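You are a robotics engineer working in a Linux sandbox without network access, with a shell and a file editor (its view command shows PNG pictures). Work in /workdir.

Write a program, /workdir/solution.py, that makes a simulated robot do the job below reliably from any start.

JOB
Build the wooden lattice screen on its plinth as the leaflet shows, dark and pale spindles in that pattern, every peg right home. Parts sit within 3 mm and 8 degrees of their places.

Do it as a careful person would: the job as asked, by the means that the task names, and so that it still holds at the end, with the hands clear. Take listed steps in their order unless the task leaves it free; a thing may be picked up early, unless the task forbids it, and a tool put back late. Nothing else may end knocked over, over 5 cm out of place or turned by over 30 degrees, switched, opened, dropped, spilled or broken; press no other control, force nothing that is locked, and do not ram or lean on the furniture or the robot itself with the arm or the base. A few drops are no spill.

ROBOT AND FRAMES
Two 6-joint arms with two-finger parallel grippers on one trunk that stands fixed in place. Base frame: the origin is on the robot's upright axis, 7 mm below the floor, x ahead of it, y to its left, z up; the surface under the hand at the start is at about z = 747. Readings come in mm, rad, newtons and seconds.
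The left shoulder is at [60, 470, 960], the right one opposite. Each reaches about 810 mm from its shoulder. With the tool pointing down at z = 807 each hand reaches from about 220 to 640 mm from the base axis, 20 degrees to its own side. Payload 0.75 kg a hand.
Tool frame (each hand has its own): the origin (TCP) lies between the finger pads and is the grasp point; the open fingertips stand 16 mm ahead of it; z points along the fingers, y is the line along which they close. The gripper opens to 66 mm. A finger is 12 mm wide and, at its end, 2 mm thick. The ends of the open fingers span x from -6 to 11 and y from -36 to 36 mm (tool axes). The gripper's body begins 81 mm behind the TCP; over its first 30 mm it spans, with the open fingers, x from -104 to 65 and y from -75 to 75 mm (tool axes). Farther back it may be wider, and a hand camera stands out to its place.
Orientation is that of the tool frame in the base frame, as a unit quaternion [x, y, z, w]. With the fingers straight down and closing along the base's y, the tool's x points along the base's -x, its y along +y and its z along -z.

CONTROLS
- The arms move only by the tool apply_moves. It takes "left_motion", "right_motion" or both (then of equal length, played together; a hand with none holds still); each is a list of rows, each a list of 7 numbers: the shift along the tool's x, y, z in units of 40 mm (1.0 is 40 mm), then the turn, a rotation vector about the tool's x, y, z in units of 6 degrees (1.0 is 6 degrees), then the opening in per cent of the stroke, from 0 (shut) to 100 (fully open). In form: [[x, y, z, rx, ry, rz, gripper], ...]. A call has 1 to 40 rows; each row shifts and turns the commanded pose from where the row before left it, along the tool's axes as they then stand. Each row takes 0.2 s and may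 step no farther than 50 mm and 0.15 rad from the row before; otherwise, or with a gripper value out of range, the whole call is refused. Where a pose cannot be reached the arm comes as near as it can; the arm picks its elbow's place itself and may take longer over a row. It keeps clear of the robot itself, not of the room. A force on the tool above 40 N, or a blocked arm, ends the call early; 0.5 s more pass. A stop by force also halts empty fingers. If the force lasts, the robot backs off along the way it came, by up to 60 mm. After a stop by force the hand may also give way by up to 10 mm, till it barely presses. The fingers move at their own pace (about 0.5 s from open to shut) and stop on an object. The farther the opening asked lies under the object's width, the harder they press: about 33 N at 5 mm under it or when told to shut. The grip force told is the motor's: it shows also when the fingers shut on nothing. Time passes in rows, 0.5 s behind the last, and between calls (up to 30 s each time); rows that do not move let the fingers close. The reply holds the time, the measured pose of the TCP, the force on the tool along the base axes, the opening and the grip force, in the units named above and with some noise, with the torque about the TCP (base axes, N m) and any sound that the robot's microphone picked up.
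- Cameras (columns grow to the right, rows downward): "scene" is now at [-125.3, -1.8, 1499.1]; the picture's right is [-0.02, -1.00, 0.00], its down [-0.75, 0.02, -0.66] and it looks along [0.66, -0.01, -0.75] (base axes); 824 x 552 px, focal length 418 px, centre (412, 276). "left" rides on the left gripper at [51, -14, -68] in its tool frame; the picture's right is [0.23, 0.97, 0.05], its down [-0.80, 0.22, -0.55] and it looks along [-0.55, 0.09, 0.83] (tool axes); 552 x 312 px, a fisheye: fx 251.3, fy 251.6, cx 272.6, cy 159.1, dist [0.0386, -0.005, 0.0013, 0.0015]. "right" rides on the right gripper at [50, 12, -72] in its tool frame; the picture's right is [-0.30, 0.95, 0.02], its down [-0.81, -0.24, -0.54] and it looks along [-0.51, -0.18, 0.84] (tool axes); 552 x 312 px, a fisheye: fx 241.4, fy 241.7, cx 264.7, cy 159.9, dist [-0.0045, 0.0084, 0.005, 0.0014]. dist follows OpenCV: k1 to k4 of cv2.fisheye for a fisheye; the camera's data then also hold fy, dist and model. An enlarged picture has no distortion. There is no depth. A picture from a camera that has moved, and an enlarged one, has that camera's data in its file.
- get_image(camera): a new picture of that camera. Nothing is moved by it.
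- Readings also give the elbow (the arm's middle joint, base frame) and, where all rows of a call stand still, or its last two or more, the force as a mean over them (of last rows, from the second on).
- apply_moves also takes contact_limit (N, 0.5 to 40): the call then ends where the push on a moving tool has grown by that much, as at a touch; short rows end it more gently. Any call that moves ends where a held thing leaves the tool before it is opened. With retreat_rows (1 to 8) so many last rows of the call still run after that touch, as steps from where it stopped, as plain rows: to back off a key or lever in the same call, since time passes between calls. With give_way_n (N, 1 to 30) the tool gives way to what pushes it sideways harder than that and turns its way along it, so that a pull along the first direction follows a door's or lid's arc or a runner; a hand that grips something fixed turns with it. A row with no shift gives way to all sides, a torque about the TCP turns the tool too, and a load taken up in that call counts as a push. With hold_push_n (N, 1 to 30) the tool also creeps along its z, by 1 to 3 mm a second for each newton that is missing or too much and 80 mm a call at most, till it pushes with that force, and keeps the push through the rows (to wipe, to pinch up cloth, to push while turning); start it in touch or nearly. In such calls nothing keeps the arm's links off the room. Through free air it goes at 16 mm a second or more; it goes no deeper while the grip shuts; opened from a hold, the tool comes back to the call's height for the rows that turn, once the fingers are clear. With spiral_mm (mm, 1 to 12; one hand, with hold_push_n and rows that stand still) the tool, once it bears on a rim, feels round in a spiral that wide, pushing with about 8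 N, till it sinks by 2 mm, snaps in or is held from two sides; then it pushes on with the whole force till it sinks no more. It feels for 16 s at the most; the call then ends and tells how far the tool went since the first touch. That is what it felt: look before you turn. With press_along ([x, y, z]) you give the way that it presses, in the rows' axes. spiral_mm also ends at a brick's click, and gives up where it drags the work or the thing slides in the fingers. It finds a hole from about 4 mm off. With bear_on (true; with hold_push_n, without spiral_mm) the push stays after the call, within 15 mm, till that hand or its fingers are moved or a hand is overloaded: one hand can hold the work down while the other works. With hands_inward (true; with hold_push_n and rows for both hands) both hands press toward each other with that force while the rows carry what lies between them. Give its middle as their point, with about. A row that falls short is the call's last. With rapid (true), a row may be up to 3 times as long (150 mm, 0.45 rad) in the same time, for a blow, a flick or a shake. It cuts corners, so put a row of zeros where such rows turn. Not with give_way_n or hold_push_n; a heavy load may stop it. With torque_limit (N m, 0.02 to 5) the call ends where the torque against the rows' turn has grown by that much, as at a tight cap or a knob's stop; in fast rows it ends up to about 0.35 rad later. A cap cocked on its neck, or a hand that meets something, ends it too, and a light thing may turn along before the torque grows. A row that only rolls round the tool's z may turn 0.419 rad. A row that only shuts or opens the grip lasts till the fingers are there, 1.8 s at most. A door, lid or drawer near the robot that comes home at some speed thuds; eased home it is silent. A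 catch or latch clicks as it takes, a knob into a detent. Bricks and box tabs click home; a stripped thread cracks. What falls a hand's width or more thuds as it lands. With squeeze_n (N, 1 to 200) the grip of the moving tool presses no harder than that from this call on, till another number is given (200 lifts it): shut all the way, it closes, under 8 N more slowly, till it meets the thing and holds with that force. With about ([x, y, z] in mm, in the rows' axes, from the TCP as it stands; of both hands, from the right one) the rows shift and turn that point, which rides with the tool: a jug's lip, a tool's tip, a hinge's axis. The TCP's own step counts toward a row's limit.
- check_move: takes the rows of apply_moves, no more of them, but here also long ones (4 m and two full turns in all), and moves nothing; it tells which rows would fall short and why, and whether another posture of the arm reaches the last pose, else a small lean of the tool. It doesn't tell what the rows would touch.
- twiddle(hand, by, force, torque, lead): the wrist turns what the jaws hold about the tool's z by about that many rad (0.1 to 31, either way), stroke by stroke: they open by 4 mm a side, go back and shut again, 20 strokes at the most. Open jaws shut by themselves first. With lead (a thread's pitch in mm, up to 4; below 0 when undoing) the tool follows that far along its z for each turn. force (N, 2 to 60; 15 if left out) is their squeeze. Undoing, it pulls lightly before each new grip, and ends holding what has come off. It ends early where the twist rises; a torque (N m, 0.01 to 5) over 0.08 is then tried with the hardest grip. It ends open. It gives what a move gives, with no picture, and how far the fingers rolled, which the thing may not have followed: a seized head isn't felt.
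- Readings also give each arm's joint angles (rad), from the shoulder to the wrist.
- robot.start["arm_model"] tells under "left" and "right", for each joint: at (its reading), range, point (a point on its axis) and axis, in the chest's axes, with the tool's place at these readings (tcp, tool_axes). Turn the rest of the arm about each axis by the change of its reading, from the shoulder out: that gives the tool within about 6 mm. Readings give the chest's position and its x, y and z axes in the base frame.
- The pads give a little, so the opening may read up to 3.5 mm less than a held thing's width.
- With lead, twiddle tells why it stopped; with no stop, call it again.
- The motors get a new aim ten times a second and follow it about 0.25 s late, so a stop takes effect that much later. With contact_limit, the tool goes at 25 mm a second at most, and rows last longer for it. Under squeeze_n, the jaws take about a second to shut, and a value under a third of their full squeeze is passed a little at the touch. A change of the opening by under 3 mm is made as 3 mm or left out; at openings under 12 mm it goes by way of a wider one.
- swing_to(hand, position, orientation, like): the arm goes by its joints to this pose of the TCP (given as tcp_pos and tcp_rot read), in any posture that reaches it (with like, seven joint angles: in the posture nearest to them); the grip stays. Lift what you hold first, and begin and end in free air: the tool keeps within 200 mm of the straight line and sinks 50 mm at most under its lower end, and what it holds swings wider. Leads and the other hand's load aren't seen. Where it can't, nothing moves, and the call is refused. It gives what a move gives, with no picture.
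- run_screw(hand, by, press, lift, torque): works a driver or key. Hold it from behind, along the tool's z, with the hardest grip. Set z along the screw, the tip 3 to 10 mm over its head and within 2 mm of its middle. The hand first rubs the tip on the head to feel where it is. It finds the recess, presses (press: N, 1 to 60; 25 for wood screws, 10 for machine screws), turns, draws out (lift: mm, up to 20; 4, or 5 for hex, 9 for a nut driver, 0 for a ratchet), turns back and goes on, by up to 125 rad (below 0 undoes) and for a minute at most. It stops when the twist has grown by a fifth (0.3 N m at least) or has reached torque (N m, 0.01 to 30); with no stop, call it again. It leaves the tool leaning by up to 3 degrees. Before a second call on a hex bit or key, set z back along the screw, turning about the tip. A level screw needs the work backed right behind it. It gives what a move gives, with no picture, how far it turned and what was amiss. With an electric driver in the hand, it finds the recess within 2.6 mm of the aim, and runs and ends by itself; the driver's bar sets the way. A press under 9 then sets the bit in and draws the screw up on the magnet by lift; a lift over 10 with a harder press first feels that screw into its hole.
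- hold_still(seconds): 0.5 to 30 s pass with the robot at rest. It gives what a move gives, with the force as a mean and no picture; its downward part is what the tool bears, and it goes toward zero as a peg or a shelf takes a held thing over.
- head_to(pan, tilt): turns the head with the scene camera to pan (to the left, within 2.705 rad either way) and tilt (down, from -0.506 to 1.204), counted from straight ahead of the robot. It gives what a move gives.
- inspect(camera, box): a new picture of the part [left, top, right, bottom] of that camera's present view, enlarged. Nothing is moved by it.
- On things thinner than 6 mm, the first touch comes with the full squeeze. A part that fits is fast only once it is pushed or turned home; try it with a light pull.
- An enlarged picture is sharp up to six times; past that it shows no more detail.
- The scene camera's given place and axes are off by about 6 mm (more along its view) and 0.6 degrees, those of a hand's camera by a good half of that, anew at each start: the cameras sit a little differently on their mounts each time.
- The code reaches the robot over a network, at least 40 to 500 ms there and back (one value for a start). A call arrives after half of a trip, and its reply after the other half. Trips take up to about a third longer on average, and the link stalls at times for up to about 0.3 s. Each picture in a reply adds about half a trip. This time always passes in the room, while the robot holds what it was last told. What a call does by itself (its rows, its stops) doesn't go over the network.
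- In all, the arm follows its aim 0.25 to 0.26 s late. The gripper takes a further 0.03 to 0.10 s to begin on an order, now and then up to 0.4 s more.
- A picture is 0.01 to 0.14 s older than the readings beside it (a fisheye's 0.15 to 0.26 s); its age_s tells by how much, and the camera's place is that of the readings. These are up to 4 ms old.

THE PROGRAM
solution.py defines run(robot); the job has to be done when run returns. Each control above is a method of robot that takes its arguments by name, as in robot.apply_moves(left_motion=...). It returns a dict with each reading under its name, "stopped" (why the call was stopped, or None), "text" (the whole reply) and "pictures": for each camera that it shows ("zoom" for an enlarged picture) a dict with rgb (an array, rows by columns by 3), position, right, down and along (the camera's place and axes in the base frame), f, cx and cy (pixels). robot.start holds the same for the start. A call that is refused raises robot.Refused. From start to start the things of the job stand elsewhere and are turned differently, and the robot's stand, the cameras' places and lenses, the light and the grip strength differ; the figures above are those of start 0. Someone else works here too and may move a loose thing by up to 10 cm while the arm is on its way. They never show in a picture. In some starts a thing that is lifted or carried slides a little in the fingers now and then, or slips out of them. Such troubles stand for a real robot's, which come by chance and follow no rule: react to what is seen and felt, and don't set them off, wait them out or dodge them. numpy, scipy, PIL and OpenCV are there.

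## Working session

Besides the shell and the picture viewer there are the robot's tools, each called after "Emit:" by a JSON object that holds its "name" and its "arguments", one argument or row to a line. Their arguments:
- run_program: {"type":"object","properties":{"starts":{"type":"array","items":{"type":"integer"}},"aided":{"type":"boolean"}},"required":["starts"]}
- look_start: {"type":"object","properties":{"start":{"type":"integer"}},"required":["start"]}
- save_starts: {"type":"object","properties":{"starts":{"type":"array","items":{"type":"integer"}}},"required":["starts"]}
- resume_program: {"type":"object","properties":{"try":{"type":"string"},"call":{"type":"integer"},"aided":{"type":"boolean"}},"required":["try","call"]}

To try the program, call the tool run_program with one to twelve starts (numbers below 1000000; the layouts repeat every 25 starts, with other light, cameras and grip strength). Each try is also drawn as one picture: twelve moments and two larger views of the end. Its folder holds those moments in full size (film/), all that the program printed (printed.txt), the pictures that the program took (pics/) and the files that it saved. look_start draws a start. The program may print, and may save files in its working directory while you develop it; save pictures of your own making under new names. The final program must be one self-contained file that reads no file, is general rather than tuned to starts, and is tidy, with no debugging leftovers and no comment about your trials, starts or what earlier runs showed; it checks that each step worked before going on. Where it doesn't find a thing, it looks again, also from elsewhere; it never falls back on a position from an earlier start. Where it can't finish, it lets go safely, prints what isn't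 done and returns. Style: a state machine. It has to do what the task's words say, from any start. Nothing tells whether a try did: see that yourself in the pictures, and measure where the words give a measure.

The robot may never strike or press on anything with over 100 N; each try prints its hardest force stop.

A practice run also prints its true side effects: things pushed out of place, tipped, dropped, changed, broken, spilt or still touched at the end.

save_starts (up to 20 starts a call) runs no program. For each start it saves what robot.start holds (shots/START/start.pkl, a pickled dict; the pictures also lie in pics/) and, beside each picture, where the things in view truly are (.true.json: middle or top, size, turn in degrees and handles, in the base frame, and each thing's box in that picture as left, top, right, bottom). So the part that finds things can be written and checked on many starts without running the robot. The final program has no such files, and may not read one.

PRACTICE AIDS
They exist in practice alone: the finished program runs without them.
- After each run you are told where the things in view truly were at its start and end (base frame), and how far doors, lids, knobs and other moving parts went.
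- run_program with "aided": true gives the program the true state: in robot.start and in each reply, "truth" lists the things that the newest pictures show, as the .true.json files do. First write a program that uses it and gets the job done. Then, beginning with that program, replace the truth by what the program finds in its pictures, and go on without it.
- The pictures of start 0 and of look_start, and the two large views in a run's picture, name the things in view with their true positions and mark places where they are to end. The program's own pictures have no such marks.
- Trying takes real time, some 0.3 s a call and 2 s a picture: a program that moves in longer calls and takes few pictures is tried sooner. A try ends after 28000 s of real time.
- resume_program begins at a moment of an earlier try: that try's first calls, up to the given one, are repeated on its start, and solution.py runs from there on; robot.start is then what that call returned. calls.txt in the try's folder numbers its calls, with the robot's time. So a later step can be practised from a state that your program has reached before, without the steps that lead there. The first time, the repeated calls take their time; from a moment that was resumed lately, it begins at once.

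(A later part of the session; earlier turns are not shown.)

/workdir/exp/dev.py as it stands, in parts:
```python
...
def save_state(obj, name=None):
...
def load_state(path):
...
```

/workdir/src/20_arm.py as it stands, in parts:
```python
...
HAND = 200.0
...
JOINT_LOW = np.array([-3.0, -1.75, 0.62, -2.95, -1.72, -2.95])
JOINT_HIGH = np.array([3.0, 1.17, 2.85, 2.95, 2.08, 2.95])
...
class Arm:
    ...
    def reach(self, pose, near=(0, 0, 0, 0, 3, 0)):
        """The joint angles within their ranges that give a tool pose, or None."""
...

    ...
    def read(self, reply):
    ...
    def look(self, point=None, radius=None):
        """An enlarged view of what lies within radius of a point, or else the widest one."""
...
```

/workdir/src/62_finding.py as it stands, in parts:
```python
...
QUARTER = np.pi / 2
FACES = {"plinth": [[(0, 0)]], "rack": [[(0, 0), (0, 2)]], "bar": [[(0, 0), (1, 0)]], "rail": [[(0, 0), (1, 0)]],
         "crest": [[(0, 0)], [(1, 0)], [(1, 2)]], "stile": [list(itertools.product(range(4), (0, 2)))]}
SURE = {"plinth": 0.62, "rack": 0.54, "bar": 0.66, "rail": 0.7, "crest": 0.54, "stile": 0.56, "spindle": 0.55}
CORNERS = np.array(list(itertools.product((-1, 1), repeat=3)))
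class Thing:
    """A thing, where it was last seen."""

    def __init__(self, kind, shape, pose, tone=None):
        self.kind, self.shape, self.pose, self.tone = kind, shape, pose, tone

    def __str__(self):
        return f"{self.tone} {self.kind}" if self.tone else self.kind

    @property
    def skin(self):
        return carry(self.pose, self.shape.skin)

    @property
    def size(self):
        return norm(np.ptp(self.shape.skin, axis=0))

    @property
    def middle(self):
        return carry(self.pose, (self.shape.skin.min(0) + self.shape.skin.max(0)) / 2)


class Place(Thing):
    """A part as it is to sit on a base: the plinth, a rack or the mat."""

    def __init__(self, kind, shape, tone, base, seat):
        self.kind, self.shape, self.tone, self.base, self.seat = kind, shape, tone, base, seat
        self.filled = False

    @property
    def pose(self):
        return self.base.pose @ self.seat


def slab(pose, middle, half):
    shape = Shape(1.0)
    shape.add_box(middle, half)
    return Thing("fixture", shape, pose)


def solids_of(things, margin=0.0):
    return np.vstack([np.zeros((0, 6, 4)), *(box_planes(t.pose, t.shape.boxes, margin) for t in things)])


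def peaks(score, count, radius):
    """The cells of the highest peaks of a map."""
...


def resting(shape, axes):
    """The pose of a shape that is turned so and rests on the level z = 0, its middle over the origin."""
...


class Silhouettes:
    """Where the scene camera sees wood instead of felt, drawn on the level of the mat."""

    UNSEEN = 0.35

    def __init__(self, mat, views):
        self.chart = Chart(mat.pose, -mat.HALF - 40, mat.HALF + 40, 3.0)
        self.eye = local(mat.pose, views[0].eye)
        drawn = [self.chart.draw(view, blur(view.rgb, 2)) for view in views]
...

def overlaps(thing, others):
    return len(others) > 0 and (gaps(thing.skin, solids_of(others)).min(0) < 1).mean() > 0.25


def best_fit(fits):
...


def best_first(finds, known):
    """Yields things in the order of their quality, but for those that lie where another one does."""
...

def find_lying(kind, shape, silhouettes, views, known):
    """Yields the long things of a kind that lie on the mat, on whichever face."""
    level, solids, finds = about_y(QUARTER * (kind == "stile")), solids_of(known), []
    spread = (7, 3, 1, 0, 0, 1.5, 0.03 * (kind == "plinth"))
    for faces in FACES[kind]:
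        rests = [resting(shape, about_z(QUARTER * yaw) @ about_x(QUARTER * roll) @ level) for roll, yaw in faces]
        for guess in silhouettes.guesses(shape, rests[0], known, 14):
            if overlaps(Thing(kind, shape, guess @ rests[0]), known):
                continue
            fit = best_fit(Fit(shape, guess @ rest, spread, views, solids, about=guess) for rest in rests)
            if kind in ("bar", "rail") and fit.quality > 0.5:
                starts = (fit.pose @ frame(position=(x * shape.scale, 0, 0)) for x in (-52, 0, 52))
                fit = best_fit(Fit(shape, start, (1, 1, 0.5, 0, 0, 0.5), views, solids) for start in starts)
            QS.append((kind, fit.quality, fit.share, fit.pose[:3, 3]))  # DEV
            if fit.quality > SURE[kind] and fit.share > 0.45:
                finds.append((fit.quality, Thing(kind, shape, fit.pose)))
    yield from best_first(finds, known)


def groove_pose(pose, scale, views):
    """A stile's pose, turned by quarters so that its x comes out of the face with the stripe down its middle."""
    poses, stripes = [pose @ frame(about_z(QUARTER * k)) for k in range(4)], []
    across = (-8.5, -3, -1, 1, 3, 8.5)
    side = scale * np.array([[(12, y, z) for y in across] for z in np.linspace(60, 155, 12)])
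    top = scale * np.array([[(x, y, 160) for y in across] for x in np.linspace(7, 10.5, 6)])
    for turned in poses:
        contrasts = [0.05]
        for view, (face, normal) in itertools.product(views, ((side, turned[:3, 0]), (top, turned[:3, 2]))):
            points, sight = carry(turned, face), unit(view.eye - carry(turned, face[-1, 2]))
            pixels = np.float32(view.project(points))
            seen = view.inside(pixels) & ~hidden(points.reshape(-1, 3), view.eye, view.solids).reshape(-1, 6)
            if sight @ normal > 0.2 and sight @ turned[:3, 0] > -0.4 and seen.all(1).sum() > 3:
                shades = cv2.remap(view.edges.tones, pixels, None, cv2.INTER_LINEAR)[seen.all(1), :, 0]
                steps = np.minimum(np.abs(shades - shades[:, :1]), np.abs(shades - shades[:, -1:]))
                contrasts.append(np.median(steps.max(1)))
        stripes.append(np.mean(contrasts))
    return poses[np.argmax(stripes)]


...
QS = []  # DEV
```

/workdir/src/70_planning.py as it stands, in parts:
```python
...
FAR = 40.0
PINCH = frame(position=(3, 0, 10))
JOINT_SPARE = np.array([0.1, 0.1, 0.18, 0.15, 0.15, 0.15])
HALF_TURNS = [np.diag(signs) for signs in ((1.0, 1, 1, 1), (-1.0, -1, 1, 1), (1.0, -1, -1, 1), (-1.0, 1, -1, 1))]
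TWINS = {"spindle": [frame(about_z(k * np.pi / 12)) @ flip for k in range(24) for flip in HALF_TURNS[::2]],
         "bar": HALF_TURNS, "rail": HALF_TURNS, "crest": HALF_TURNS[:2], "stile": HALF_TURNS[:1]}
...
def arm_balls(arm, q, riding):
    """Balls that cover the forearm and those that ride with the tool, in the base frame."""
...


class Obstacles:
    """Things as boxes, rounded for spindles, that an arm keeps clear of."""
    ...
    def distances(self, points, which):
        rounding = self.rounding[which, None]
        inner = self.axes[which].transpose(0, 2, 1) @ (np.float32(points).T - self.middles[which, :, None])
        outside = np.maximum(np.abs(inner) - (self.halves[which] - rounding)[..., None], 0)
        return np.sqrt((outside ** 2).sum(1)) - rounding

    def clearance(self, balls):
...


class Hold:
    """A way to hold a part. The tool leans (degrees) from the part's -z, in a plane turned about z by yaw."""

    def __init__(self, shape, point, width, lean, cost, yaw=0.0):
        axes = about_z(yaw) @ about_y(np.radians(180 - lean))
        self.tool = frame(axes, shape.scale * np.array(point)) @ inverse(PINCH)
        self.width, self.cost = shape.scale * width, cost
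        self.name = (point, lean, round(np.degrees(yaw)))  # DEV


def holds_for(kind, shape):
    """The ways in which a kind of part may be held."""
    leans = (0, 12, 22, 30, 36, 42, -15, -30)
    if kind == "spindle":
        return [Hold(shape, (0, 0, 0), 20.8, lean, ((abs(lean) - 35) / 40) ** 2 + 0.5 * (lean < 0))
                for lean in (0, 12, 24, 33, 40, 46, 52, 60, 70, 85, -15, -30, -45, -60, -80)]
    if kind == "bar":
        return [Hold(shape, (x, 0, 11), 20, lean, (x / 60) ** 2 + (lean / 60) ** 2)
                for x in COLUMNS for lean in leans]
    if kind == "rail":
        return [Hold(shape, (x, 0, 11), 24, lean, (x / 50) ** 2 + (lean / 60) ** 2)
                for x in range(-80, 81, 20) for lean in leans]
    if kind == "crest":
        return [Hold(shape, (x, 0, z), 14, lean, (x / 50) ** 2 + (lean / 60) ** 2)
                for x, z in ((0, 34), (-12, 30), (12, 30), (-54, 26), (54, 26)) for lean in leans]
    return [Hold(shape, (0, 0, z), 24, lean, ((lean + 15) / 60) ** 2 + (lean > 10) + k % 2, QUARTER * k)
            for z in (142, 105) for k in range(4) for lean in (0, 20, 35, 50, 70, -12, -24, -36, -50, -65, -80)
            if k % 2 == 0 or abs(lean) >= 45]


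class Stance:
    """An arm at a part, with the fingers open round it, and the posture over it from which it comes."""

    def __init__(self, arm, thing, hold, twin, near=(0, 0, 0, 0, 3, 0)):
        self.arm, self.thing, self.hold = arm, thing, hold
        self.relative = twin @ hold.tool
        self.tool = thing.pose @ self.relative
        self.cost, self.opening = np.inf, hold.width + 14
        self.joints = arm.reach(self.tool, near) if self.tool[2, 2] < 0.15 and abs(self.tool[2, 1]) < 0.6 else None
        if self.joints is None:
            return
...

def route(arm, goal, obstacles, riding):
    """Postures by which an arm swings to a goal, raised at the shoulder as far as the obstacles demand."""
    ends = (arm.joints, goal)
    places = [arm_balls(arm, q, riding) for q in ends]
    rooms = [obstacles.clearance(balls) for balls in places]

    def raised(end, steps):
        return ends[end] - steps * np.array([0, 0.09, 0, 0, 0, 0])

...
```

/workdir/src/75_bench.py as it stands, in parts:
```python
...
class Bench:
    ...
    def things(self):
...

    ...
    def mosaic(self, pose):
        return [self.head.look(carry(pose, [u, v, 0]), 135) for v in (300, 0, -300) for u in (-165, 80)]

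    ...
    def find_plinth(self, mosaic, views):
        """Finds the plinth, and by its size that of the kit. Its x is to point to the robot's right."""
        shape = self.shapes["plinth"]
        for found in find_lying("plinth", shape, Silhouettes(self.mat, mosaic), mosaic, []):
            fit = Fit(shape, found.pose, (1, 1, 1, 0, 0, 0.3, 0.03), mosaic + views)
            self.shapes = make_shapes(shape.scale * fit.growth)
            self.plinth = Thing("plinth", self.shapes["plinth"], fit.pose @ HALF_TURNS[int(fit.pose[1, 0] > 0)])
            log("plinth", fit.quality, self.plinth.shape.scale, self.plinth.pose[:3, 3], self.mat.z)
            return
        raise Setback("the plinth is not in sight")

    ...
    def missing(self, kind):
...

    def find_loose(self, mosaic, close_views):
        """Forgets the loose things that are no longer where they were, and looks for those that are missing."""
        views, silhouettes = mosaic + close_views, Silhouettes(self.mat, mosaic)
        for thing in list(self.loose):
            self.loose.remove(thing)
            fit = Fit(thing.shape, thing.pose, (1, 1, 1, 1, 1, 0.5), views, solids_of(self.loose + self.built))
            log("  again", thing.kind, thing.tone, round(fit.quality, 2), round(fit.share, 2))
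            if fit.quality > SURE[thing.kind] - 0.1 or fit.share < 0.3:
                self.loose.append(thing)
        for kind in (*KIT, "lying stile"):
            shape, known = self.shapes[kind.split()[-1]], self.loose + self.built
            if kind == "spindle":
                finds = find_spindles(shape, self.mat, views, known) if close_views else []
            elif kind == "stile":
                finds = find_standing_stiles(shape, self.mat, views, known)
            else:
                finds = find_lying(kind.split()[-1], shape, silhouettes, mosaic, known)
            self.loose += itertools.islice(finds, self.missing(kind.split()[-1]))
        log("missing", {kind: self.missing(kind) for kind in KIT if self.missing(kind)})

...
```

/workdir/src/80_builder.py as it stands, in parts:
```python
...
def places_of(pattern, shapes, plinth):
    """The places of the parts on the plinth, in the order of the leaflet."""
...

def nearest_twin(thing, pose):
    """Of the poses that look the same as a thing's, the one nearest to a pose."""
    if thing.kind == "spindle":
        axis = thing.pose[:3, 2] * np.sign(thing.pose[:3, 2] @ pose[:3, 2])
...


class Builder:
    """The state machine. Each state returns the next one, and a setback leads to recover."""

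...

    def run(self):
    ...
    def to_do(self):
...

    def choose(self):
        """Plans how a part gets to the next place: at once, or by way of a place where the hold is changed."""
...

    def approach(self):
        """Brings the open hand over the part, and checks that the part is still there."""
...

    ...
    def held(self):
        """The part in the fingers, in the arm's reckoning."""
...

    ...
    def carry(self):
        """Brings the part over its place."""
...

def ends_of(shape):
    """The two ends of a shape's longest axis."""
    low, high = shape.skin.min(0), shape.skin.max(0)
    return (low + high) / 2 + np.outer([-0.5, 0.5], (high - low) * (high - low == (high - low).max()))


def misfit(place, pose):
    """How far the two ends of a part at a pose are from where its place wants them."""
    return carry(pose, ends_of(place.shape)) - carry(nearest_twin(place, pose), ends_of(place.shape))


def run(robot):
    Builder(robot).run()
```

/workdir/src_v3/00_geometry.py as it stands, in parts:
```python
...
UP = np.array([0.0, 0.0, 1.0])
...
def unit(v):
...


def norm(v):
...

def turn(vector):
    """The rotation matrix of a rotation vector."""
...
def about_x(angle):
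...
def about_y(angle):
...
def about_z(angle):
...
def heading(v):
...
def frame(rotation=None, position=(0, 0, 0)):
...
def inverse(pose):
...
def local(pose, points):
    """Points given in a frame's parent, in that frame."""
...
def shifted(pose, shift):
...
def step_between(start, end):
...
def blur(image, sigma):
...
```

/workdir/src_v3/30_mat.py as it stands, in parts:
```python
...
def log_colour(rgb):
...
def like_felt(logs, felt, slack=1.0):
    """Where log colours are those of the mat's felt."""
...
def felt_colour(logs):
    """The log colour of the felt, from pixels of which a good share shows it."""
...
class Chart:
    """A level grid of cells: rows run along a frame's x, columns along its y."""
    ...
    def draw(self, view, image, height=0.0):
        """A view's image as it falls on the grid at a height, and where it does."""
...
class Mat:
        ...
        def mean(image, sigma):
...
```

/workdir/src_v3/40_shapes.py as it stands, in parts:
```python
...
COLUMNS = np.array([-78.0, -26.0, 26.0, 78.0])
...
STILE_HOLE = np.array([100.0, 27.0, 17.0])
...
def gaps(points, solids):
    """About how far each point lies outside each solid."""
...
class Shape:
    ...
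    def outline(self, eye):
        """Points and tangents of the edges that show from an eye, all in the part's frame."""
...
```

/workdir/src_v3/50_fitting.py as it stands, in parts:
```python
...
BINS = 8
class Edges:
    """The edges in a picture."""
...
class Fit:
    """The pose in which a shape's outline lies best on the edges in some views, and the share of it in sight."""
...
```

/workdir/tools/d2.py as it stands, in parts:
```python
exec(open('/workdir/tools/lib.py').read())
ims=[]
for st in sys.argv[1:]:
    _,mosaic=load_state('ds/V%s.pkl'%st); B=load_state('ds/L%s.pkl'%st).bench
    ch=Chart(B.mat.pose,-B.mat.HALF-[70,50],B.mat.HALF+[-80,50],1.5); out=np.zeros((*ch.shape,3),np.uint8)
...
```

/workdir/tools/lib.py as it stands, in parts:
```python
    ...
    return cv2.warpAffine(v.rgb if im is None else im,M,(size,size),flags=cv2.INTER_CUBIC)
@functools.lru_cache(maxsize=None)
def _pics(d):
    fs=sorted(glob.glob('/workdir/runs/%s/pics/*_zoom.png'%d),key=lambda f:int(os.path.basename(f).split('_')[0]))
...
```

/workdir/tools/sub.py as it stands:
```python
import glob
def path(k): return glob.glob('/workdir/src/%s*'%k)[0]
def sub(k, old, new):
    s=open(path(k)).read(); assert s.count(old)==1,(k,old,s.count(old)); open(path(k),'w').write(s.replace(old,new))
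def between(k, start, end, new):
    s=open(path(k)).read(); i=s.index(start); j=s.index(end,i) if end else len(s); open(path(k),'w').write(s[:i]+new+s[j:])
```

View /workdir/tmp/a.png

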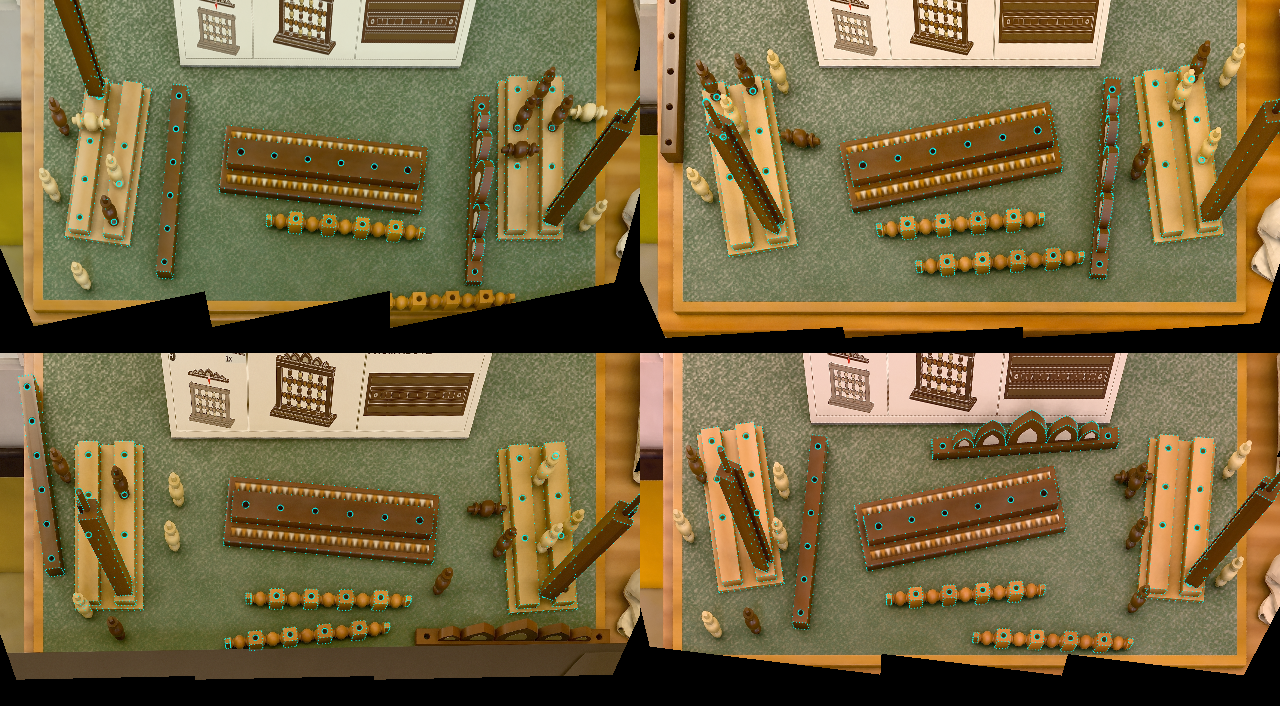

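```bash
cd /workdir && cat > /tmp/e.py <<'EOF'
exec(open('/workdir/tools/sub.py').read())
between('62','class Silhouettes:','def overlaps','''class Plan:
    """The scene camera's views drawn on the level of the mat: their edges, and where wood hides the felt."""

    UNTOLD = 0.5

    def __init__(self, mat, views):
        self.chart = Chart(mat.pose, -mat.HALF - 100, mat.HALF + [-20, 100], 3.0)
        self.eye = local(mat.pose, views[0].eye)
        drawn = [Chart(mat.pose, self.chart.low, mat.HALF + [-17, 103], 1.5).draw(view, blur(view.rgb, 1)) for view in views]
        count, (rows, columns) = sum(seen for _, seen in drawn), self.chart.shape
        rgb = sum(np.float32(rgb) * seen[..., None] for rgb, seen in drawn) / np.maximum(count, 1)[..., None]
        seen = cv2.erode(np.uint8(count > 0), np.ones((9, 9)))[::2, ::2]
        self.edges = np.float32([blur(cv2.dilate(clear * seen, np.ones((3, 3))), 0.7) for clear in Edges(rgb).clear])[:, :rows, :columns] / 255
        logs, seen = log_colour(cv2.pyrDown(rgb))[:rows, :columns], seen[:rows, :columns]
        felt = felt_colour(logs[seen > 0])
        cells = np.argwhere(cv2.erode(np.uint8(like_felt(logs, felt)), np.ones((3, 3))))
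        on_mat = cv2.fillConvexPoly(np.zeros(self.chart.shape), cv2.convexHull(np.int32(cells[:, ::-1])), 1)
        self.wood = np.float32(np.where(seen * on_mat > 0, np.clip((logs - felt) @ [5, -5, 0] - 0.6, 0, 1), self.UNTOLD))

    def cells(self, points, eye):
        """How many cells from the origin an eye sees points on the level."""
        return (eye[:2] + (points[..., :2] - eye[:2]) * eye[2] / (eye[2] - points[..., 2:])) / self.chart.cell

    def silhouette(self, size, origin, eye, shape, pose):
        image = np.zeros(size, np.float32)
        corners = self.cells(carry(pose, shape.boxes[:, None, :3] + shape.boxes[:, None, 3:] * CORNERS), eye)
        for box in np.int32(16 * (origin + corners))[..., ::-1]:
            cv2.fillConvexPoly(image, cv2.convexHull(box), 1, shift=4)
        return image

    def guesses(self, shape, rest, known, count):
        """The poses in which a resting shape would best explain what the known things do not."""
        best, yaws = np.full(self.chart.shape, -1, np.float32), np.zeros(self.chart.shape)
        explained = np.zeros(self.chart.shape, np.float32)
        for thing in known:
            explained += self.silhouette(self.chart.shape, -self.chart.low / self.chart.cell, self.eye, thing.shape,
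                                         inverse(self.chart.pose) @ thing.pose)
        wood = np.pad(np.where(explained > 0, 0.3, self.wood), 63, constant_values=self.UNTOLD)
        edges = np.pad(self.edges * (explained == 0), ((0, 0), (63, 63), (63, 63)))
        for band in np.array_split(np.arange(self.chart.shape[1]), 4):
            eye = self.eye - [-100, self.chart.low[1] + band.mean() * self.chart.cell, 0]
            for yaw in np.radians(np.arange(0, 180, 3)):
                pose = frame(about_z(yaw)) @ rest
                inner = self.silhouette((127, 127), 63, eye, shape, pose)
                rim = cv2.dilate(inner, np.ones((5, 5))) - inner
                score = W[0] * cv2.matchTemplate(wood[:, band[0]:band[-1] + 127], inner / inner.sum() - 0.6 * rim / rim.sum(), cv2.TM_CCORR)
                points, tangents = shape.outline(local(pose, eye))
                cells = self.cells(carry(pose, points), eye)
                ways = self.cells(carry(pose, points + tangents), eye) - cells
                bins = np.round(-heading(ways.T) * BINS / np.pi).astype(int) % BINS
                weights = np.float32((np.bincount(bins)[bins] + 10) ** -W[1])
                for k, (i, j), weight in zip(bins, np.round(cells + [63, 63 + band[0]]).astype(int), weights / weights.sum()):
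                    score += weight * edges[k, i:i + len(score), j:j + len(band)]
                yaws[:, band] = np.where(score > best[:, band], yaw, yaws[:, band])
                best[:, band] = np.maximum(score, best[:, band])
        self.best = best  # DEV
        return [frame(self.chart.pose[:3, :3] @ about_z(yaws[tuple(cell)]), self.chart.points(cell))
                for cell in peaks(best, count, 5)]
W = [0.3, 0.5]  # DEV


''')
for k in ('62','75'):
    s=open(path(k)).read(); open(path(k),'w').write(s.replace('Silhouettes(','Plan(').replace('silhouettes','plan'))
EOF
python3 /tmp/e.py; cat > tools/d3.py <<'EOF'
exec(open('/workdir/tools/lib.py').read())
def log(*a): pass
EX={'13':('rail',(105,470)),'19':('crest',(-235,-290))}
for st in sys.argv[1:]:
    _,mosaic=load_state('ds/V%s.pkl'%st); B=load_state('ds/L%s.pkl'%st).bench; t0=time.time(); P=Plan(B.mat,mosaic)
    for w in ([0.3,0.5],[0.3,1.0],[0.15,0.5]):
        W[:]=w; known=[]; out=[]
        for kind in ('plinth','rack','stile','rail','crest','bar'):
            T=[t for t in B.things if t.kind==kind]; sh=B.shapes[kind]
            if kind!='stile':
                G=P.guesses(sh,resting(sh,np.eye(3)),known,30); sc=np.array([P.best[tuple(np.round(P.chart.cells(g[:3,3])).astype(int))] for g in G])
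                C=[t.middle for t in T]+([carry(B.mat.pose,[*EX[st][1],0])] if st in EX and EX[st][0]==kind else [])
                D=np.array([[norm((g[:3,3]-c)[:2]) for g in G] for c in C]); lim=12 if len(C)==len(T) else 40
                out.append('%s %s/%.2f'%(kind,['#%d %.2f'%(d.argmin(),sc[d.argmin()]) if d.min()<lim else 'no' for d in D],sc[D.min(0)>60].max()))
            known+=T
        print(st,w,' '.join(out).replace("'",""),'%.0fs'%(time.time()-t0))
EOF
python3 tools/d3.py 13 19 0 21
```

```text
13 [0.3, 0.5] plinth [#0 0.84]/0.56 rack [#1 0.57, #0 0.58]/0.53 rail [no]/0.66 crest [#0 0.70]/0.54 bar [#1 0.62, #0 0.63]/0.51 7s
13 [0.3, 1.0] plinth [#0 0.86]/0.58 rack [#5 0.51, #4 0.51]/0.55 rail [no]/0.63 crest [#0 0.67]/0.49 bar [#1 0.63, #0 0.64]/0.54 14s
13 [0.15, 0.5] plinth [#0 0.70]/0.48 rack [#3 0.45, #4 0.44]/0.45 rail [no]/0.53 crest [#0 0.57]/0.45 bar [#1 0.51, #0 0.53]/0.47 20s
19 [0.3, 0.5] plinth [#0 0.86]/0.59 rack [#0 0.71, #1 0.58]/0.55 rail [#0 0.65]/0.52 crest [#0 0.49]/0.44 bar [#0 0.63, #1 0.54]/0.42 6s
19 [0.3, 1.0] plinth [#0 0.87]/0.60 rack [#0 0.70, #2 0.56]/0.56 rail [#0 0.65]/0.51 crest [#0 0.48]/0.44 bar [#0 0.64, #1 0.57]/0.44 12s
19 [0.15, 0.5] plinth [#0 0.72]/0.50 rack [#0 0.58, #2 0.46]/0.47 rail [#0 0.59]/0.44 crest [#0 0.45]/0.38 bar [#0 0.52, #1 0.46]/0.37 18s
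0 [0.3, 0.5] plinth [#0 0.76]/0.57 rack [#0 0.79, #1 0.59]/0.53 rail [#0 0.82]/0.58 crest [#0 0.67]/0.45 bar [#0 0.64, #1 0.58]/0.44 6s
0 [0.3, 1.0] plinth [#0 0.75]/0.59 rack [#0 0.79, no]/0.55 rail [#0 0.81]/0.56 crest [#0 0.66]/0.45 bar [#0 0.65, #1 0.59]/0.46 11s
0 [0.15, 0.5] plinth [#0 0.62]/0.48 rack [#0 0.67, #3 0.46]/0.46 rail [#0 0.68]/0.49 crest [#0 0.56]/0.39 bar [#0 0.53, #1 0.49]/0.38 17s
21 [0.3, 0.5] plinth [#0 0.83]/0.57 rack [#2 0.57, #0 0.59]/0.54 rail [#0 0.82]/0.63 crest [#0 0.59]/0.54 bar [#1 0.53, #0 0.62]/0.48 8s
21 [0.3, 1.0] plinth [#0 0.85]/0.59 rack [no, #4 0.52]/0.56 rail [#0 0.82]/0.62 crest [#0 0.57]/0.45 bar [#1 0.54, #0 0.63]/0.48 16s
21 [0.15, 0.5] plinth [#0 0.70]/0.48 rack [#5 0.44, #2 0.46]/0.46 rail [#0 0.69]/0.53 crest [#0 0.48]/0.42 bar [#1 0.47, #0 0.51]/0.38 21s
```

```bash
cd /workdir && cat > /tmp/e.py <<'EOF'
exec(open('/workdir/tools/sub.py').read())
sub('62','W = [0.3, 0.5]  # DEV\n','')
sub('62','W[0] *','0.4 *'); sub('62','-W[1]','-0.5')
between('62','def find_lying','def groove_pose','''def find_lying(kind, shape, plan, views, known):
    """Yields the long things of a kind that lie on the mat or beside it, on whichever face."""
    level, solids, finds = about_y(QUARTER * (kind == "stile")), solids_of(known), []
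    spread = (7, 3, 1, 0, 0, 1.5, 0.03 * (kind == "plinth"))
    for faces in FACES[kind]:
        rests = [resting(shape, about_z(QUARTER * yaw) @ about_x(QUARTER * roll) @ level) for roll, yaw in faces]
        for guess in plan.guesses(shape, rests[0], known, 14):
            if overlaps(Thing(kind, shape, guess @ rests[0]), known):
                continue
            fit = best_fit(Fit(shape, guess @ rest, spread, plan.views, solids, about=guess) for rest in rests)
            if kind in ("bar", "rail") and fit.quality > 0.5:
                starts = (fit.pose @ frame(position=(x * shape.scale, 0, 0)) for x in (-52, 0, 52))
                fit = best_fit(Fit(shape, start, (1, 1, 0.5, 0, 0, 0.5), plan.views, solids) for start in starts)
            QS.append((kind, fit.quality, fit.share, fit.pose[:3, 3]))  # DEV
            if fit.quality > SURE[kind] - 0.12 and fit.share > 0.45:
                again = Fit(shape, fit.pose, (2, 2, 3, 2, 0.7, 0.4, spread[6]), views, solids, about=guess)
                QS.append((kind + "2", again.quality, again.share, again.pose[:3, 3] - fit.pose[:3, 3]))  # DEV
                if max(fit.quality, again.quality) > SURE[kind]:
                    finds.append((max(fit.quality, again.quality), Thing(kind, shape, again.pose)))
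    yield from best_first(finds, known)


''')
sub('62','''        self.eye = local(mat.pose, views[0].eye)
        drawn = [Chart''','''        self.views, self.eye = views, local(mat.pose, views[0].eye)
        drawn = [Chart''')
sub('75','finds = find_lying(kind.split()[-1], shape, plan, mosaic, known)','finds = find_lying(kind.split()[-1], shape, plan, views, known)')
sub('75','''            fit = Fit(shape, found.pose, (1, 1, 1, 0, 0, 0.3, 0.03), mosaic + views)''','''            level = frame(about_z(heading(found.pose[:3, 0])), (*found.pose[:2, 3], self.mat.z))
            fit = Fit(shape, level, (2, 2, 1, 0, 0, 0.3, 0.03), mosaic + views)''')
sub('75','return [self.head.look(carry(pose, [u, v, 0]), 135) for v in (300, 0, -300) for u in (-165, 80)]','return [self.head.look(carry(pose, [u, v, 0]), 140) for v in (375, 125, -125, -375) for u in (-200, 70)]')
EOF
python3 /tmp/e.py; cat > tools/d4.py <<'EOF'
exec(open('/workdir/tools/lib.py').read())
def log(*a): pass
for st in sys.argv[1:]:
    b,mosaic=load_state('ds/V%s.pkl'%st); views=b.views; b=load_state('ds/L%s.pkl'%st); B=b.bench; P=Plan(B.mat,mosaic)
    for kind in ('rail','crest','bar'):
        if B.missing(kind):
            QS.clear(); F=list(find_lying(kind,B.shapes[kind],P,mosaic+views,B.loose+B.built)); B.loose+=F[:B.missing(kind)]
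            print(st,kind,[local(B.mat.pose,f.middle) for f in F]); print([(k,round(q,2),round(s,2),(p if k[-1]=='2' else local(B.mat.pose,p)).round().tolist()) for k,q,s,p in QS if q>.42])
    save_state(b,'ds/L%s.pkl'%st)
EOF
python3 tools/d4.py 13 19 12 11 | sed 's/np.float64//g'; tail -1 tmp/g1a.txt
```

```text
13 rail [array([ 89.84, 422.34,   8.77])]
[('rail', (0.86), (1.0), [90.0, 422.0, -0.0]), ('rail2', (0.81), (1.0), [0.0, 0.0, 0.0]), ('rail', (0.86), (1.0), [90.0, 422.0, -0.0]), ('rail2', (0.81), (1.0), [0.0, 0.0, -0.0]), ('rail', (0.86), (1.0), [90.0, 422.0, -0.0]), ('rail2', (0.81), (1.0), [0.0, 0.0, -0.0]), ('rail', (0.63), (1.0), [38.0, 424.0, 0.0]), ('rail2', (0.63), (1.0), [0.0, 0.0, -0.0]), ('rail', (0.55), (0.78), [124.0, -123.0, 11.0]), ('rail', (0.48), (1.0), [146.0, -78.0, 11.0]), ('rail', (0.57), (0.77), [-14.0, 425.0, 0.0]), ('rail', (0.55), (0.75), [142.0, -205.0, 14.0]), ('rail', (0.55), (1.0), [124.0, -43.0, 11.0]), ('rail', (0.46), (0.75), [149.0, -205.0, 11.0]), ('rail', (0.67), (1.0), [142.0, 421.0, -0.0]), ('rail2', (0.65), (1.0), [-0.0, 0.0, 0.0]), ('rail', (0.55), (0.76), [124.0, -137.0, 11.0]), ('rail', (0.46), (0.83), [-118.0, 427.0, 0.0]), ('rail', (0.47), (0.71), [144.0, -158.0, 13.0])]
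19 crest [array([-242.08, -284.97,   25.95])]
[('crest', (0.7), (1.0), [-242.0, -285.0, 1.0]), ('crest2', (0.62), (1.0), [-0.0, 0.0, 1.0])]
12 bar []
[('bar', (0.42), (0.72), [151.0, -175.0, 8.0])]
11 21 {} [] pli 82/51 rac 76/48 bar 85/45 rai 95/53 cre 71/41 spi 55/47 32s
```

```bash
cd /workdir && cat > /tmp/e.py <<'EOF'
exec(open('/workdir/tools/sub.py').read())
sub('70','''        outside = np.maximum(np.abs(inner) - (self.halves[which] - rounding)[..., None], 0)
        return np.sqrt((outside ** 2).sum(1)) - rounding
''','''        beyond = np.abs(inner) - (self.halves[which] - rounding)[..., None]
        return np.sqrt((np.maximum(beyond, 0) ** 2).sum(1)) + np.minimum(beyond.max(1), 0) - rounding
''')
between('70','class Hold:','def route(','''class Hold:
    """A way to hold a part: the tool's pose in the part's frame. A skew turns the fingers off the part's faces."""

    def __init__(self, tool, width, cost=0.0, skew=(0, 0, 0)):
        self.square = tool
        self.tool = tool @ PINCH @ frame(turn(np.radians(skew))) @ inverse(PINCH)
        self.width, self.cost, self.skewed = width, cost, any(skew)


def holds_for(kind, shape):
    """The ways in which a kind of part may be held."""

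    def hold(point, width, lean, cost, yaw=0.0, short=0.0, skew=(0, 0, 0)):
        """The tool leans (degrees) from the part's -z, in a plane turned about z by yaw, and stops short by so much."""
        pinch = frame(about_z(yaw) @ about_y(np.radians(180 - lean)), shape.scale * np.array(point))
        made = Hold(pinch @ inverse(shifted(PINCH, short * UP)), shape.scale * width, cost, skew)
        made.name = (point, lean, round(np.degrees(yaw)), short, sum(skew))  # DEV
        return made

    leans = (0, 12, 22, 30, 36, 42, -15, -30)
    if kind == "spindle":
        return [hold((0, 0, 0), 20.8, lean, ((abs(lean) - 35) / 40) ** 2 + 0.5 * (lean < 0) + cost, 0, short, (0, 0, skew))
                for short, skew, cost in ((0, 0, 0), (4, 0, 1.5), (3, -25, 3), (3, 25, 3))
                for lean in (0, 12, 24, 33, 40, 46, 52, 60, 70, 85, -15, -30, -45, -60, -80) if abs(lean) > 1.5 * abs(skew)]
    if kind == "stile":
        return [hold((0, 0, z), 24, lean, ((lean + 15) / 60) ** 2 + (lean > 10) + k % 2, QUARTER * k)
                for z in (142, 105) for k in range(4) for lean in (0, 20, 35, 50, 70, -12, -24, -36, -50, -65, -80)
                if k % 2 == 0 or abs(lean) >= 45]
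    width, points = {"bar": (20, [(x, 0, 11) for x in COLUMNS]), "rail": (24, [(x, 0, 11) for x in range(-80, 81, 20)]),
                     "crest": (14, [(0, 0, 34), (-12, 0, 30), (12, 0, 30), (-54, 0, 26), (54, 0, 26)])}[kind]
    return [hold(point, width, lean, (point[0] / 55) ** 2 + (lean / 60) ** 2 + abs(skew) / 5, skew=(skew, 0, 0))
            for point in points for lean in leans for skew in (0, -12, 12, -24, 24)]


def awkwardness(q):
    """The cost of a posture: the elbow should be bent, and the wrist bent and not wound up."""
    if q is None or (q < JOINT_LOW + JOINT_SPARE).any() or (q > JOINT_HIGH - JOINT_SPARE).any():
        return np.inf
    return (max(1.3 - q[2], 0) / 0.35) ** 2 + (max(0.45 - abs(q[4]), 0) / 0.17) ** 2 + 0.08 * (q[3] ** 2 + q[5] ** 2)


def tightness(room):
    """The cost of having only so much room."""
    return 3 * np.exp((2 - room) / 4) if room > 1 else np.inf


class Stance:
    """An arm at a part, with the fingers open round it, and the postures by which hand and part come and go."""

    def __init__(self, arm, thing, hold, twin):
        self.arm, self.thing, self.hold = arm, thing, hold
        self.relative = twin @ hold.tool
        self.tool = thing.pose @ self.relative
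        self.joints = arm.reach(self.tool)
        self.cost = awkwardness(self.joints)
        if self.cost == np.inf:
            return
        if thing.kind == "stile" and thing.pose[2, 2] > 0.7:
            self.way_out = -64 * self.tool[:3, 2]
        else:
            self.way_out = 52 * unit(UP - self.tool[2, 1] * self.tool[:3, 1] - 0.3 * self.tool[:3, 2])
        self.hover = self.nearby(shifted(self.tool, self.way_out))
        self.cost = max(self.cost, awkwardness(self.hover)) + 3 * self.tool[2, 1] ** 2

    def nearby(self, tool):
        q = self.arm.reach(tool, self.joints)
        return q if q is not None and np.abs(q - self.joints).max() < 0.8 else None

    def crowding(self, obstacles):
        """Chooses how far the fingers open and from where the part comes. Returns the cost of the little room."""
        options = []
        for play, graze, cost in ((14, 0, 0.0), (8, 0, 1.2), (8, 3.5, 3.0)):
            balls = gripper_balls(round(self.hold.width + play))
            balls = arm_balls(self.arm, self.joints, balls - np.outer(balls[:, 2] > 0, [0, 0, 0, graze]))
            room = FAR
            for share in np.linspace(0, 1, 5):
                if room > 1:
                    room = min(room, obstacles.clearance(balls + np.r_[share * self.way_out, 0]))
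            options.append((cost + tightness(room), self.hold.width + play))
            if min(options)[0] < cost + 1.2:
                break
        cost, self.opening = min(options)
        if cost == np.inf:
            return cost
        shut, wide, leads = gripper_balls(round(self.hold.width)), gripper_balls(60), []
        for q in (self.nearby(pose @ self.relative) for pose in self.thing.lead_ins):
            leads.append(np.inf if q is None else 0.5 * awkwardness(q) + tightness(obstacles.clearance(arm_balls(self.arm, q, shut))))
        self.lead_in = int(np.argmin(leads))
        own = Obstacles([self.thing]).clearance(np.c_[carry(self.tool, wide[:, :3]), wide[:, 3]])
        return cost + min(leads) + 0.7 * tightness(own)


def best_stance(arm, thing, hold, obstacles, shunned=()):
    """The cheapest stance at a part with a hold, or None. Those near a shunned tool pose cost more."""
    tools = thing.pose @ TWINS[thing.kind] @ hold.tool
    likely = ((tools[:, 2, 2] < 0.15) & (np.abs(tools[:, 2, 1]) < 0.65)
              & (norm(tools[:, :3, 3] - HAND * tools[:, :3, 2] - arm.shoulder) < 580))
    best, limit, stances = None, np.inf, [Stance(arm, thing, hold, twin) for twin in TWINS[thing.kind][likely]]
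    for stance, tool in itertools.product(stances, shunned):
        stance.cost += 3 * np.exp(-norm(step_between(stance.tool, tool) / np.repeat([25, 0.7], 3)))
    for stance in sorted(stances, key=lambda stance: stance.cost):
        if stance.cost + 0.3 < limit:
            stance.cost += stance.crowding(obstacles)
            if stance.cost < limit:
                best, limit = stance, stance.cost
    return best


def open_places(part, mat, arms, things, count):
    """Places on the mat where a part may be set down for a while, near the arms and clear of the things.

    There are up to so many for each way in which the part may rest.
    """
    if part.kind == "spindle":
        ways = [np.eye(3)] * 3 + [about_z(k * np.pi / 3) @ about_y(QUARTER) for k in range(3)]
    elif part.kind == "stile":
        ways = [about_z(k * np.pi / 4) @ about_x(roll) @ about_y(-QUARTER) for k in range(8) for roll in (-QUARTER, 0, QUARTER)]
    else:
        ways = [about_z(k * np.pi / 8) for k in range(8)]
    spots = np.array([(u, v, 0.0) for u in range(-230, 50, 15) for v in range(-360, 361, 15)])
    spots = spots[np.argsort(sum((norm(carry(mat.pose, spots) - arm.shoulder) - 400) ** 4 for arm in arms))]
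    obstacles, chosen = Obstacles([thing for thing in things if thing.middle[2] > mat.z and thing is not part]), []
    for way in ways * count:
        rest = resting(part.shape, way)
        low, high = part.shape.skin.min(0), part.shape.skin.max(0)
        spine = np.linspace(*carry(rest, ends_of(part.shape)), 12)
        points = carry(mat.pose, spots[:, None] + spine)
        room = obstacles.distances(points.reshape(-1, 3), slice(None)).min(0).reshape(len(spots), -1).min(1)
        free = (room > 26 + (high - low).min() / 2) & (np.abs(spots[:, None] + spine)[..., :2] < mat.HALF - 25).all((1, 2))
        for spot in spots[free & (points[..., 0].min(1) > 240)]:
            if all(other is not way or norm(spot - taken) > 70 for other, taken in chosen):
                chosen.append((way, spot))
                break
    return [Place(part.kind, part.shape, part.tone, mat, shifted(resting(part.shape, way), spot)) for way, spot in chosen]


class Transfer:
    """The first leg of the cheapest way by which the arms bring one of some parts to one of some places.

    On its way the part may be set down twice at the stops, and taken again by another hold or the other arm.
    """

    def __init__(self, arms, parts, stops, places, things, shunned):
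        self.grips = list(itertools.product(arms, holds_for(parts[0].kind, parts[0].shape)))
        self.things, self.parts, self.shunned, self.stances = things, parts, shunned, {}
        self.cost, self.take, self.give = np.inf, None, None
        onward = dict.fromkeys(places, 0.0)
        for _ in range(2):
            onward |= {stop: min(self.leg(stop, goal)[0] + rest for goal, rest in onward.items()) + stop.risk for stop in stops}
        for part, (goal, rest) in itertools.product(parts, onward.items()):
            cost, take, give = self.leg(part, goal)
            if cost + rest < self.cost:
                self.cost, self.take, self.give = cost + rest, take, give
        del self.stances  # DEV

    def stances_at(self, thing):
        if thing not in self.stances:
            obstacles = Obstacles([other for other in self.things if other is not thing and [other] != self.parts])
            self.stances[thing] = [None if hold.skewed and thing.pegged else best_stance(arm, thing, hold, obstacles, self.shunned)
                                   for arm, hold in self.grips]
        return self.stances[thing]

    def leg(self, start, goal):
        legs = [(take.hold.cost + take.cost + give.cost, take, give)
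                for take, give in zip(self.stances_at(start), self.stances_at(goal)) if take and give]
        return min(legs, key=lambda leg: leg[0], default=(np.inf, None, None))


''')
sub('70','''HALF_TURNS = [np.diag(signs) for signs in ((1.0, 1, 1, 1), (-1.0, -1, 1, 1), (1.0, -1, -1, 1), (-1.0, 1, -1, 1))]
TWINS = {"spindle": [frame(about_z(k * np.pi / 12)) @ flip for k in range(24) for flip in HALF_TURNS[::2]],''','''HALF_TURNS = np.array([np.diag((x, y, x * y, 1.0)) for x, y in ((1, 1), (-1, -1), (1, -1), (-1, 1))])
TWINS = {"spindle": np.array([frame(about_z(k * np.pi / 18)) @ flip for k in range(36) for flip in HALF_TURNS[::2]]),''')
between('62','class Place(Thing):','def slab','''class Place(Thing):
    """A part as it is to sit on a base: the plinth, a rack or the mat."""

    def __init__(self, kind, shape, tone, base, seat):
        self.kind, self.shape, self.tone, self.base, self.seat = kind, shape, tone, base, seat
        self.pegged = not isinstance(base, Mat)
        self.tongued = kind == "stile" and self.pegged and base.kind == "plinth"
        self.risk = 3.5 if kind in ("spindle", "stile") and seat[2, 2] < 0.5 else 2.0
        self.filled = False

    @property
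    def pose(self):
        return self.base.pose @ self.seat

    @property
    def lead_ins(self):
        if self.tongued:
            return [self.pose @ frame(about_z(0.5 * side), (-11, -10 * side, 18)) for side in (-1, 1)]
        return super().lead_ins


''')
sub('62','''        return carry(self.pose, (self.shape.skin.min(0) + self.shape.skin.max(0)) / 2)
''','''        return carry(self.pose, (self.shape.skin.min(0) + self.shape.skin.max(0)) / 2)

    @property
    def lead_ins(self):
        """The poses by way of which it may be brought here or taken away."""
        return [shifted(self.pose, 42 * UP)]
''')
sub('62','''    """A thing, where it was last seen."""
''','''    """A thing, where it was last seen."""

    pegged = False
''')
between('80','def ends_of','def run(robot)','')
s=open(path('80')).read(); i=s.index('def nearest_twin'); j=s.index('class Builder'); nt=s[i:j]; open(path('80'),'w').write(s[:i]+s[j:])
sub('70','''@functools.lru_cache(maxsize=None)
def gripper_balls''',nt+'''def ends_of(shape):
    """The two ends of a shape's longest axis."""
    low, high = shape.skin.min(0), shape.skin.max(0)
    return (low + high) / 2 + np.outer([-0.5, 0.5], (high - low) * (high - low == (high - low).max()))


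def misfit(place, pose):
    """How far the two ends of a part at a pose are from where its place wants them."""
    return carry(pose, ends_of(place.shape)) - carry(nearest_twin(place, pose), ends_of(place.shape))


@functools.lru_cache(maxsize=None)
def gripper_balls''')
between('80','    def choose(self):','    def approach','''    def stops_for(self, part, arms):
        """Where a part may wait near some arms: on the mat, or a stile also in a rack's free socket."""
        bench = self.bench
        stops = open_places(part, bench.mat, arms, bench.things, 1 if part.kind == "stile" else 2)
        for rack, k in itertools.product([thing for thing in bench.loose if thing.kind == "rack"], range(8)):
            socket = Place("stile", part.shape, None, rack, frame(about_z(k * np.pi / 4), part.shape.scale * STILE_HOLE))
            if part.kind == "stile" and not overlaps(socket, [thing for thing in bench.loose if thing not in (part, rack)]):
                stops.append(socket)
        return stops

    def plan(self, parts, places):
        """The cheapest transfer, with the more stops to choose from the harder it is."""
        bench, stops = self.bench, []
        for arms, enough in (([], 4.5), ([bench.arms], 12), ([[arm] for arm in bench.arms], np.inf)):
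            stops += [stop for some in arms for stop in self.stops_for(parts[0], some)]
            job = Transfer(bench.arms, parts, stops, places, bench.things, self.shunned)
            if job.cost < enough:
                return job
        return None

    def plan_aside(self, thing, spot):
        """A transfer that takes a thing away from a spot."""
        stops = [stop for arm in self.bench.arms for stop in self.stops_for(thing, [arm])]
        return self.plan([thing], [stop for stop in stops if norm(stop.skin - spot).min() > 90])

    def choose(self):
        """Plans how a part gets to the next place. What is in the way is moved aside first."""
        if not self.to_do:
            return self.finish
        place, loose = self.to_do[0], [thing for thing in self.bench.loose if thing.kind != "rack"]
        parts = [thing for thing in loose if str(thing) == str(place)]
        if place.kind == "stile":
            parts = sorted(parts, key=lambda part: part.middle @ place.pose[:3, 0])[:1]
        strays = [thing for thing in loose if gaps(thing.skin, solids_of([place])).min() < 3][:1]
        if strays and str(strays[0]) != str(place):
            self.job = self.plan_aside(strays[0], place.middle)
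        else:
            self.job = self.plan(strays or parts, [place]) if parts else None
        if self.job is None and self.searches:
            pairs = [(norm(thing.skin - part.middle).min(), thing, part) for part in parts for thing in loose if thing is not part]
            jobs = (self.plan_aside(thing, part.middle) for gap, thing, part in sorted(pairs, key=lambda pair: pair[0]) if gap < 80)
            self.job = next(filter(None, jobs), None)
        if self.job is None:
            return self.search
        self.arm, self.tries = self.job.take.arm, 0
        log("JOB", len(self.bench.built), self.job.take.thing, self.arm.side, "cost %.1f" % self.job.cost, self.job.take.hold.name, "from", self.job.take.thing.middle, "to", self.job.give.thing.middle, "" if self.job.give.thing is place else "VIA", self.job.take.joints, self.job.give.joints)
        return self.approach

''')
sub('70','''onward |= {stop: min(self.leg(stop, goal)[0] + rest for goal, rest in onward.items()) + stop.risk for stop in stops}''','''onward |= {stop: stop.risk + min((self.leg(stop, goal)[0] + rest for goal, rest in onward.items()), default=np.inf)
                       for stop in stops}''')
EOF
python3 /tmp/e.py; cat > tools/g2.py <<'EOF'
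# plan all steps offline
exec(open('/workdir/tools/lib.py').read())
def log(*a): pass
for st in sys.argv[1:]:
    b=load_state('ds/L%s.pkl'%st); B=b.bench; B.places=places_of(b.pattern,B.shapes,B.plinth); b.searches=1; out=[]; t0=time.time()
    for k in range(40):
        n=b.choose().__name__
        if n=='finish': break
        if n=='search':
            if any(str(t)==str(b.to_do[0]) for t in B.loose): out.append('NONE:'+str(b.to_do[0])); save_state(b,'tmp/none_%s_%d.pkl'%(st,len(B.built)))
            b.to_do[0].filled=True; continue
        J=b.job; p=J.give.thing; B.loose.remove(J.take.thing); h=J.take.hold.name
        if J.cost>4.5 or p.kind!='spindle': out.append('%s%s%s%.0f'%('!'*(str(p)!=str(b.to_do[0])),p.kind[:2],b.arm.side[0].upper(),J.cost)+('(%d,%d)'%h[1:3] if p.kind=='stile' else '' if p.kind=='spindle' else '(%d)'%h[0][0])+'s'*(h[3]>0)+'k'*(h[4]!=0)+('' if p.base is B.plinth else '>' if p.risk<3 else '_'))
        if p.base is B.plinth: p.filled=True
        else: B.loose.append(Thing(p.kind,p.shape,p.pose,p.tone))
    print(st,' '.join(out),'n=%d %.0fs'%(k,time.time()-t0),flush=True)
EOF
rm -f tmp/none_*; (python3 tools/g2.py 0 1 2 3 4 5 6 7 8 9 10 11 > tmp/g1a.txt 2>&1 &) ; timeout 570 python3 tools/g2.py 12 13 14 15 16 17 18 19 20 21 22 23;  cat tmp/g1a.txt
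```

```text
12 baR1(-26) spR5s spL11sk> stL7(-65,270) stR0(-12,0) raL6(-20)> raR1(0) crR0(-12) n=22 249s
13 baL2(-26) baR5(-26) stL1(-36,180) stR1(-50,180) raL5(-40) crR5(0)> crL3(-54) n=19 149s
14 baR3(26) baR4(-26) spR6s stL1(-50,180) stR1(-36,180) raL6(-60) crR3(-54) n=18 166s
0 baL2(-26) baL3(-26) spL5 stL1(-36,180) stR3(-50,180) raL3(-40) crR16(54)k> crL2(-54) n=19 198s
1 baR3(-26) baR3(-26) spR6 stL4(-65,270) stR1(-36,180) raL6(-20)> raR3(-40) crR2(-12) n=19 195s
2 baR1(-26) baR2(-26) stL2(-36,180) stR1(-24,180) raL5(-20)> raR2(0) crR4(-12) n=19 129s
```

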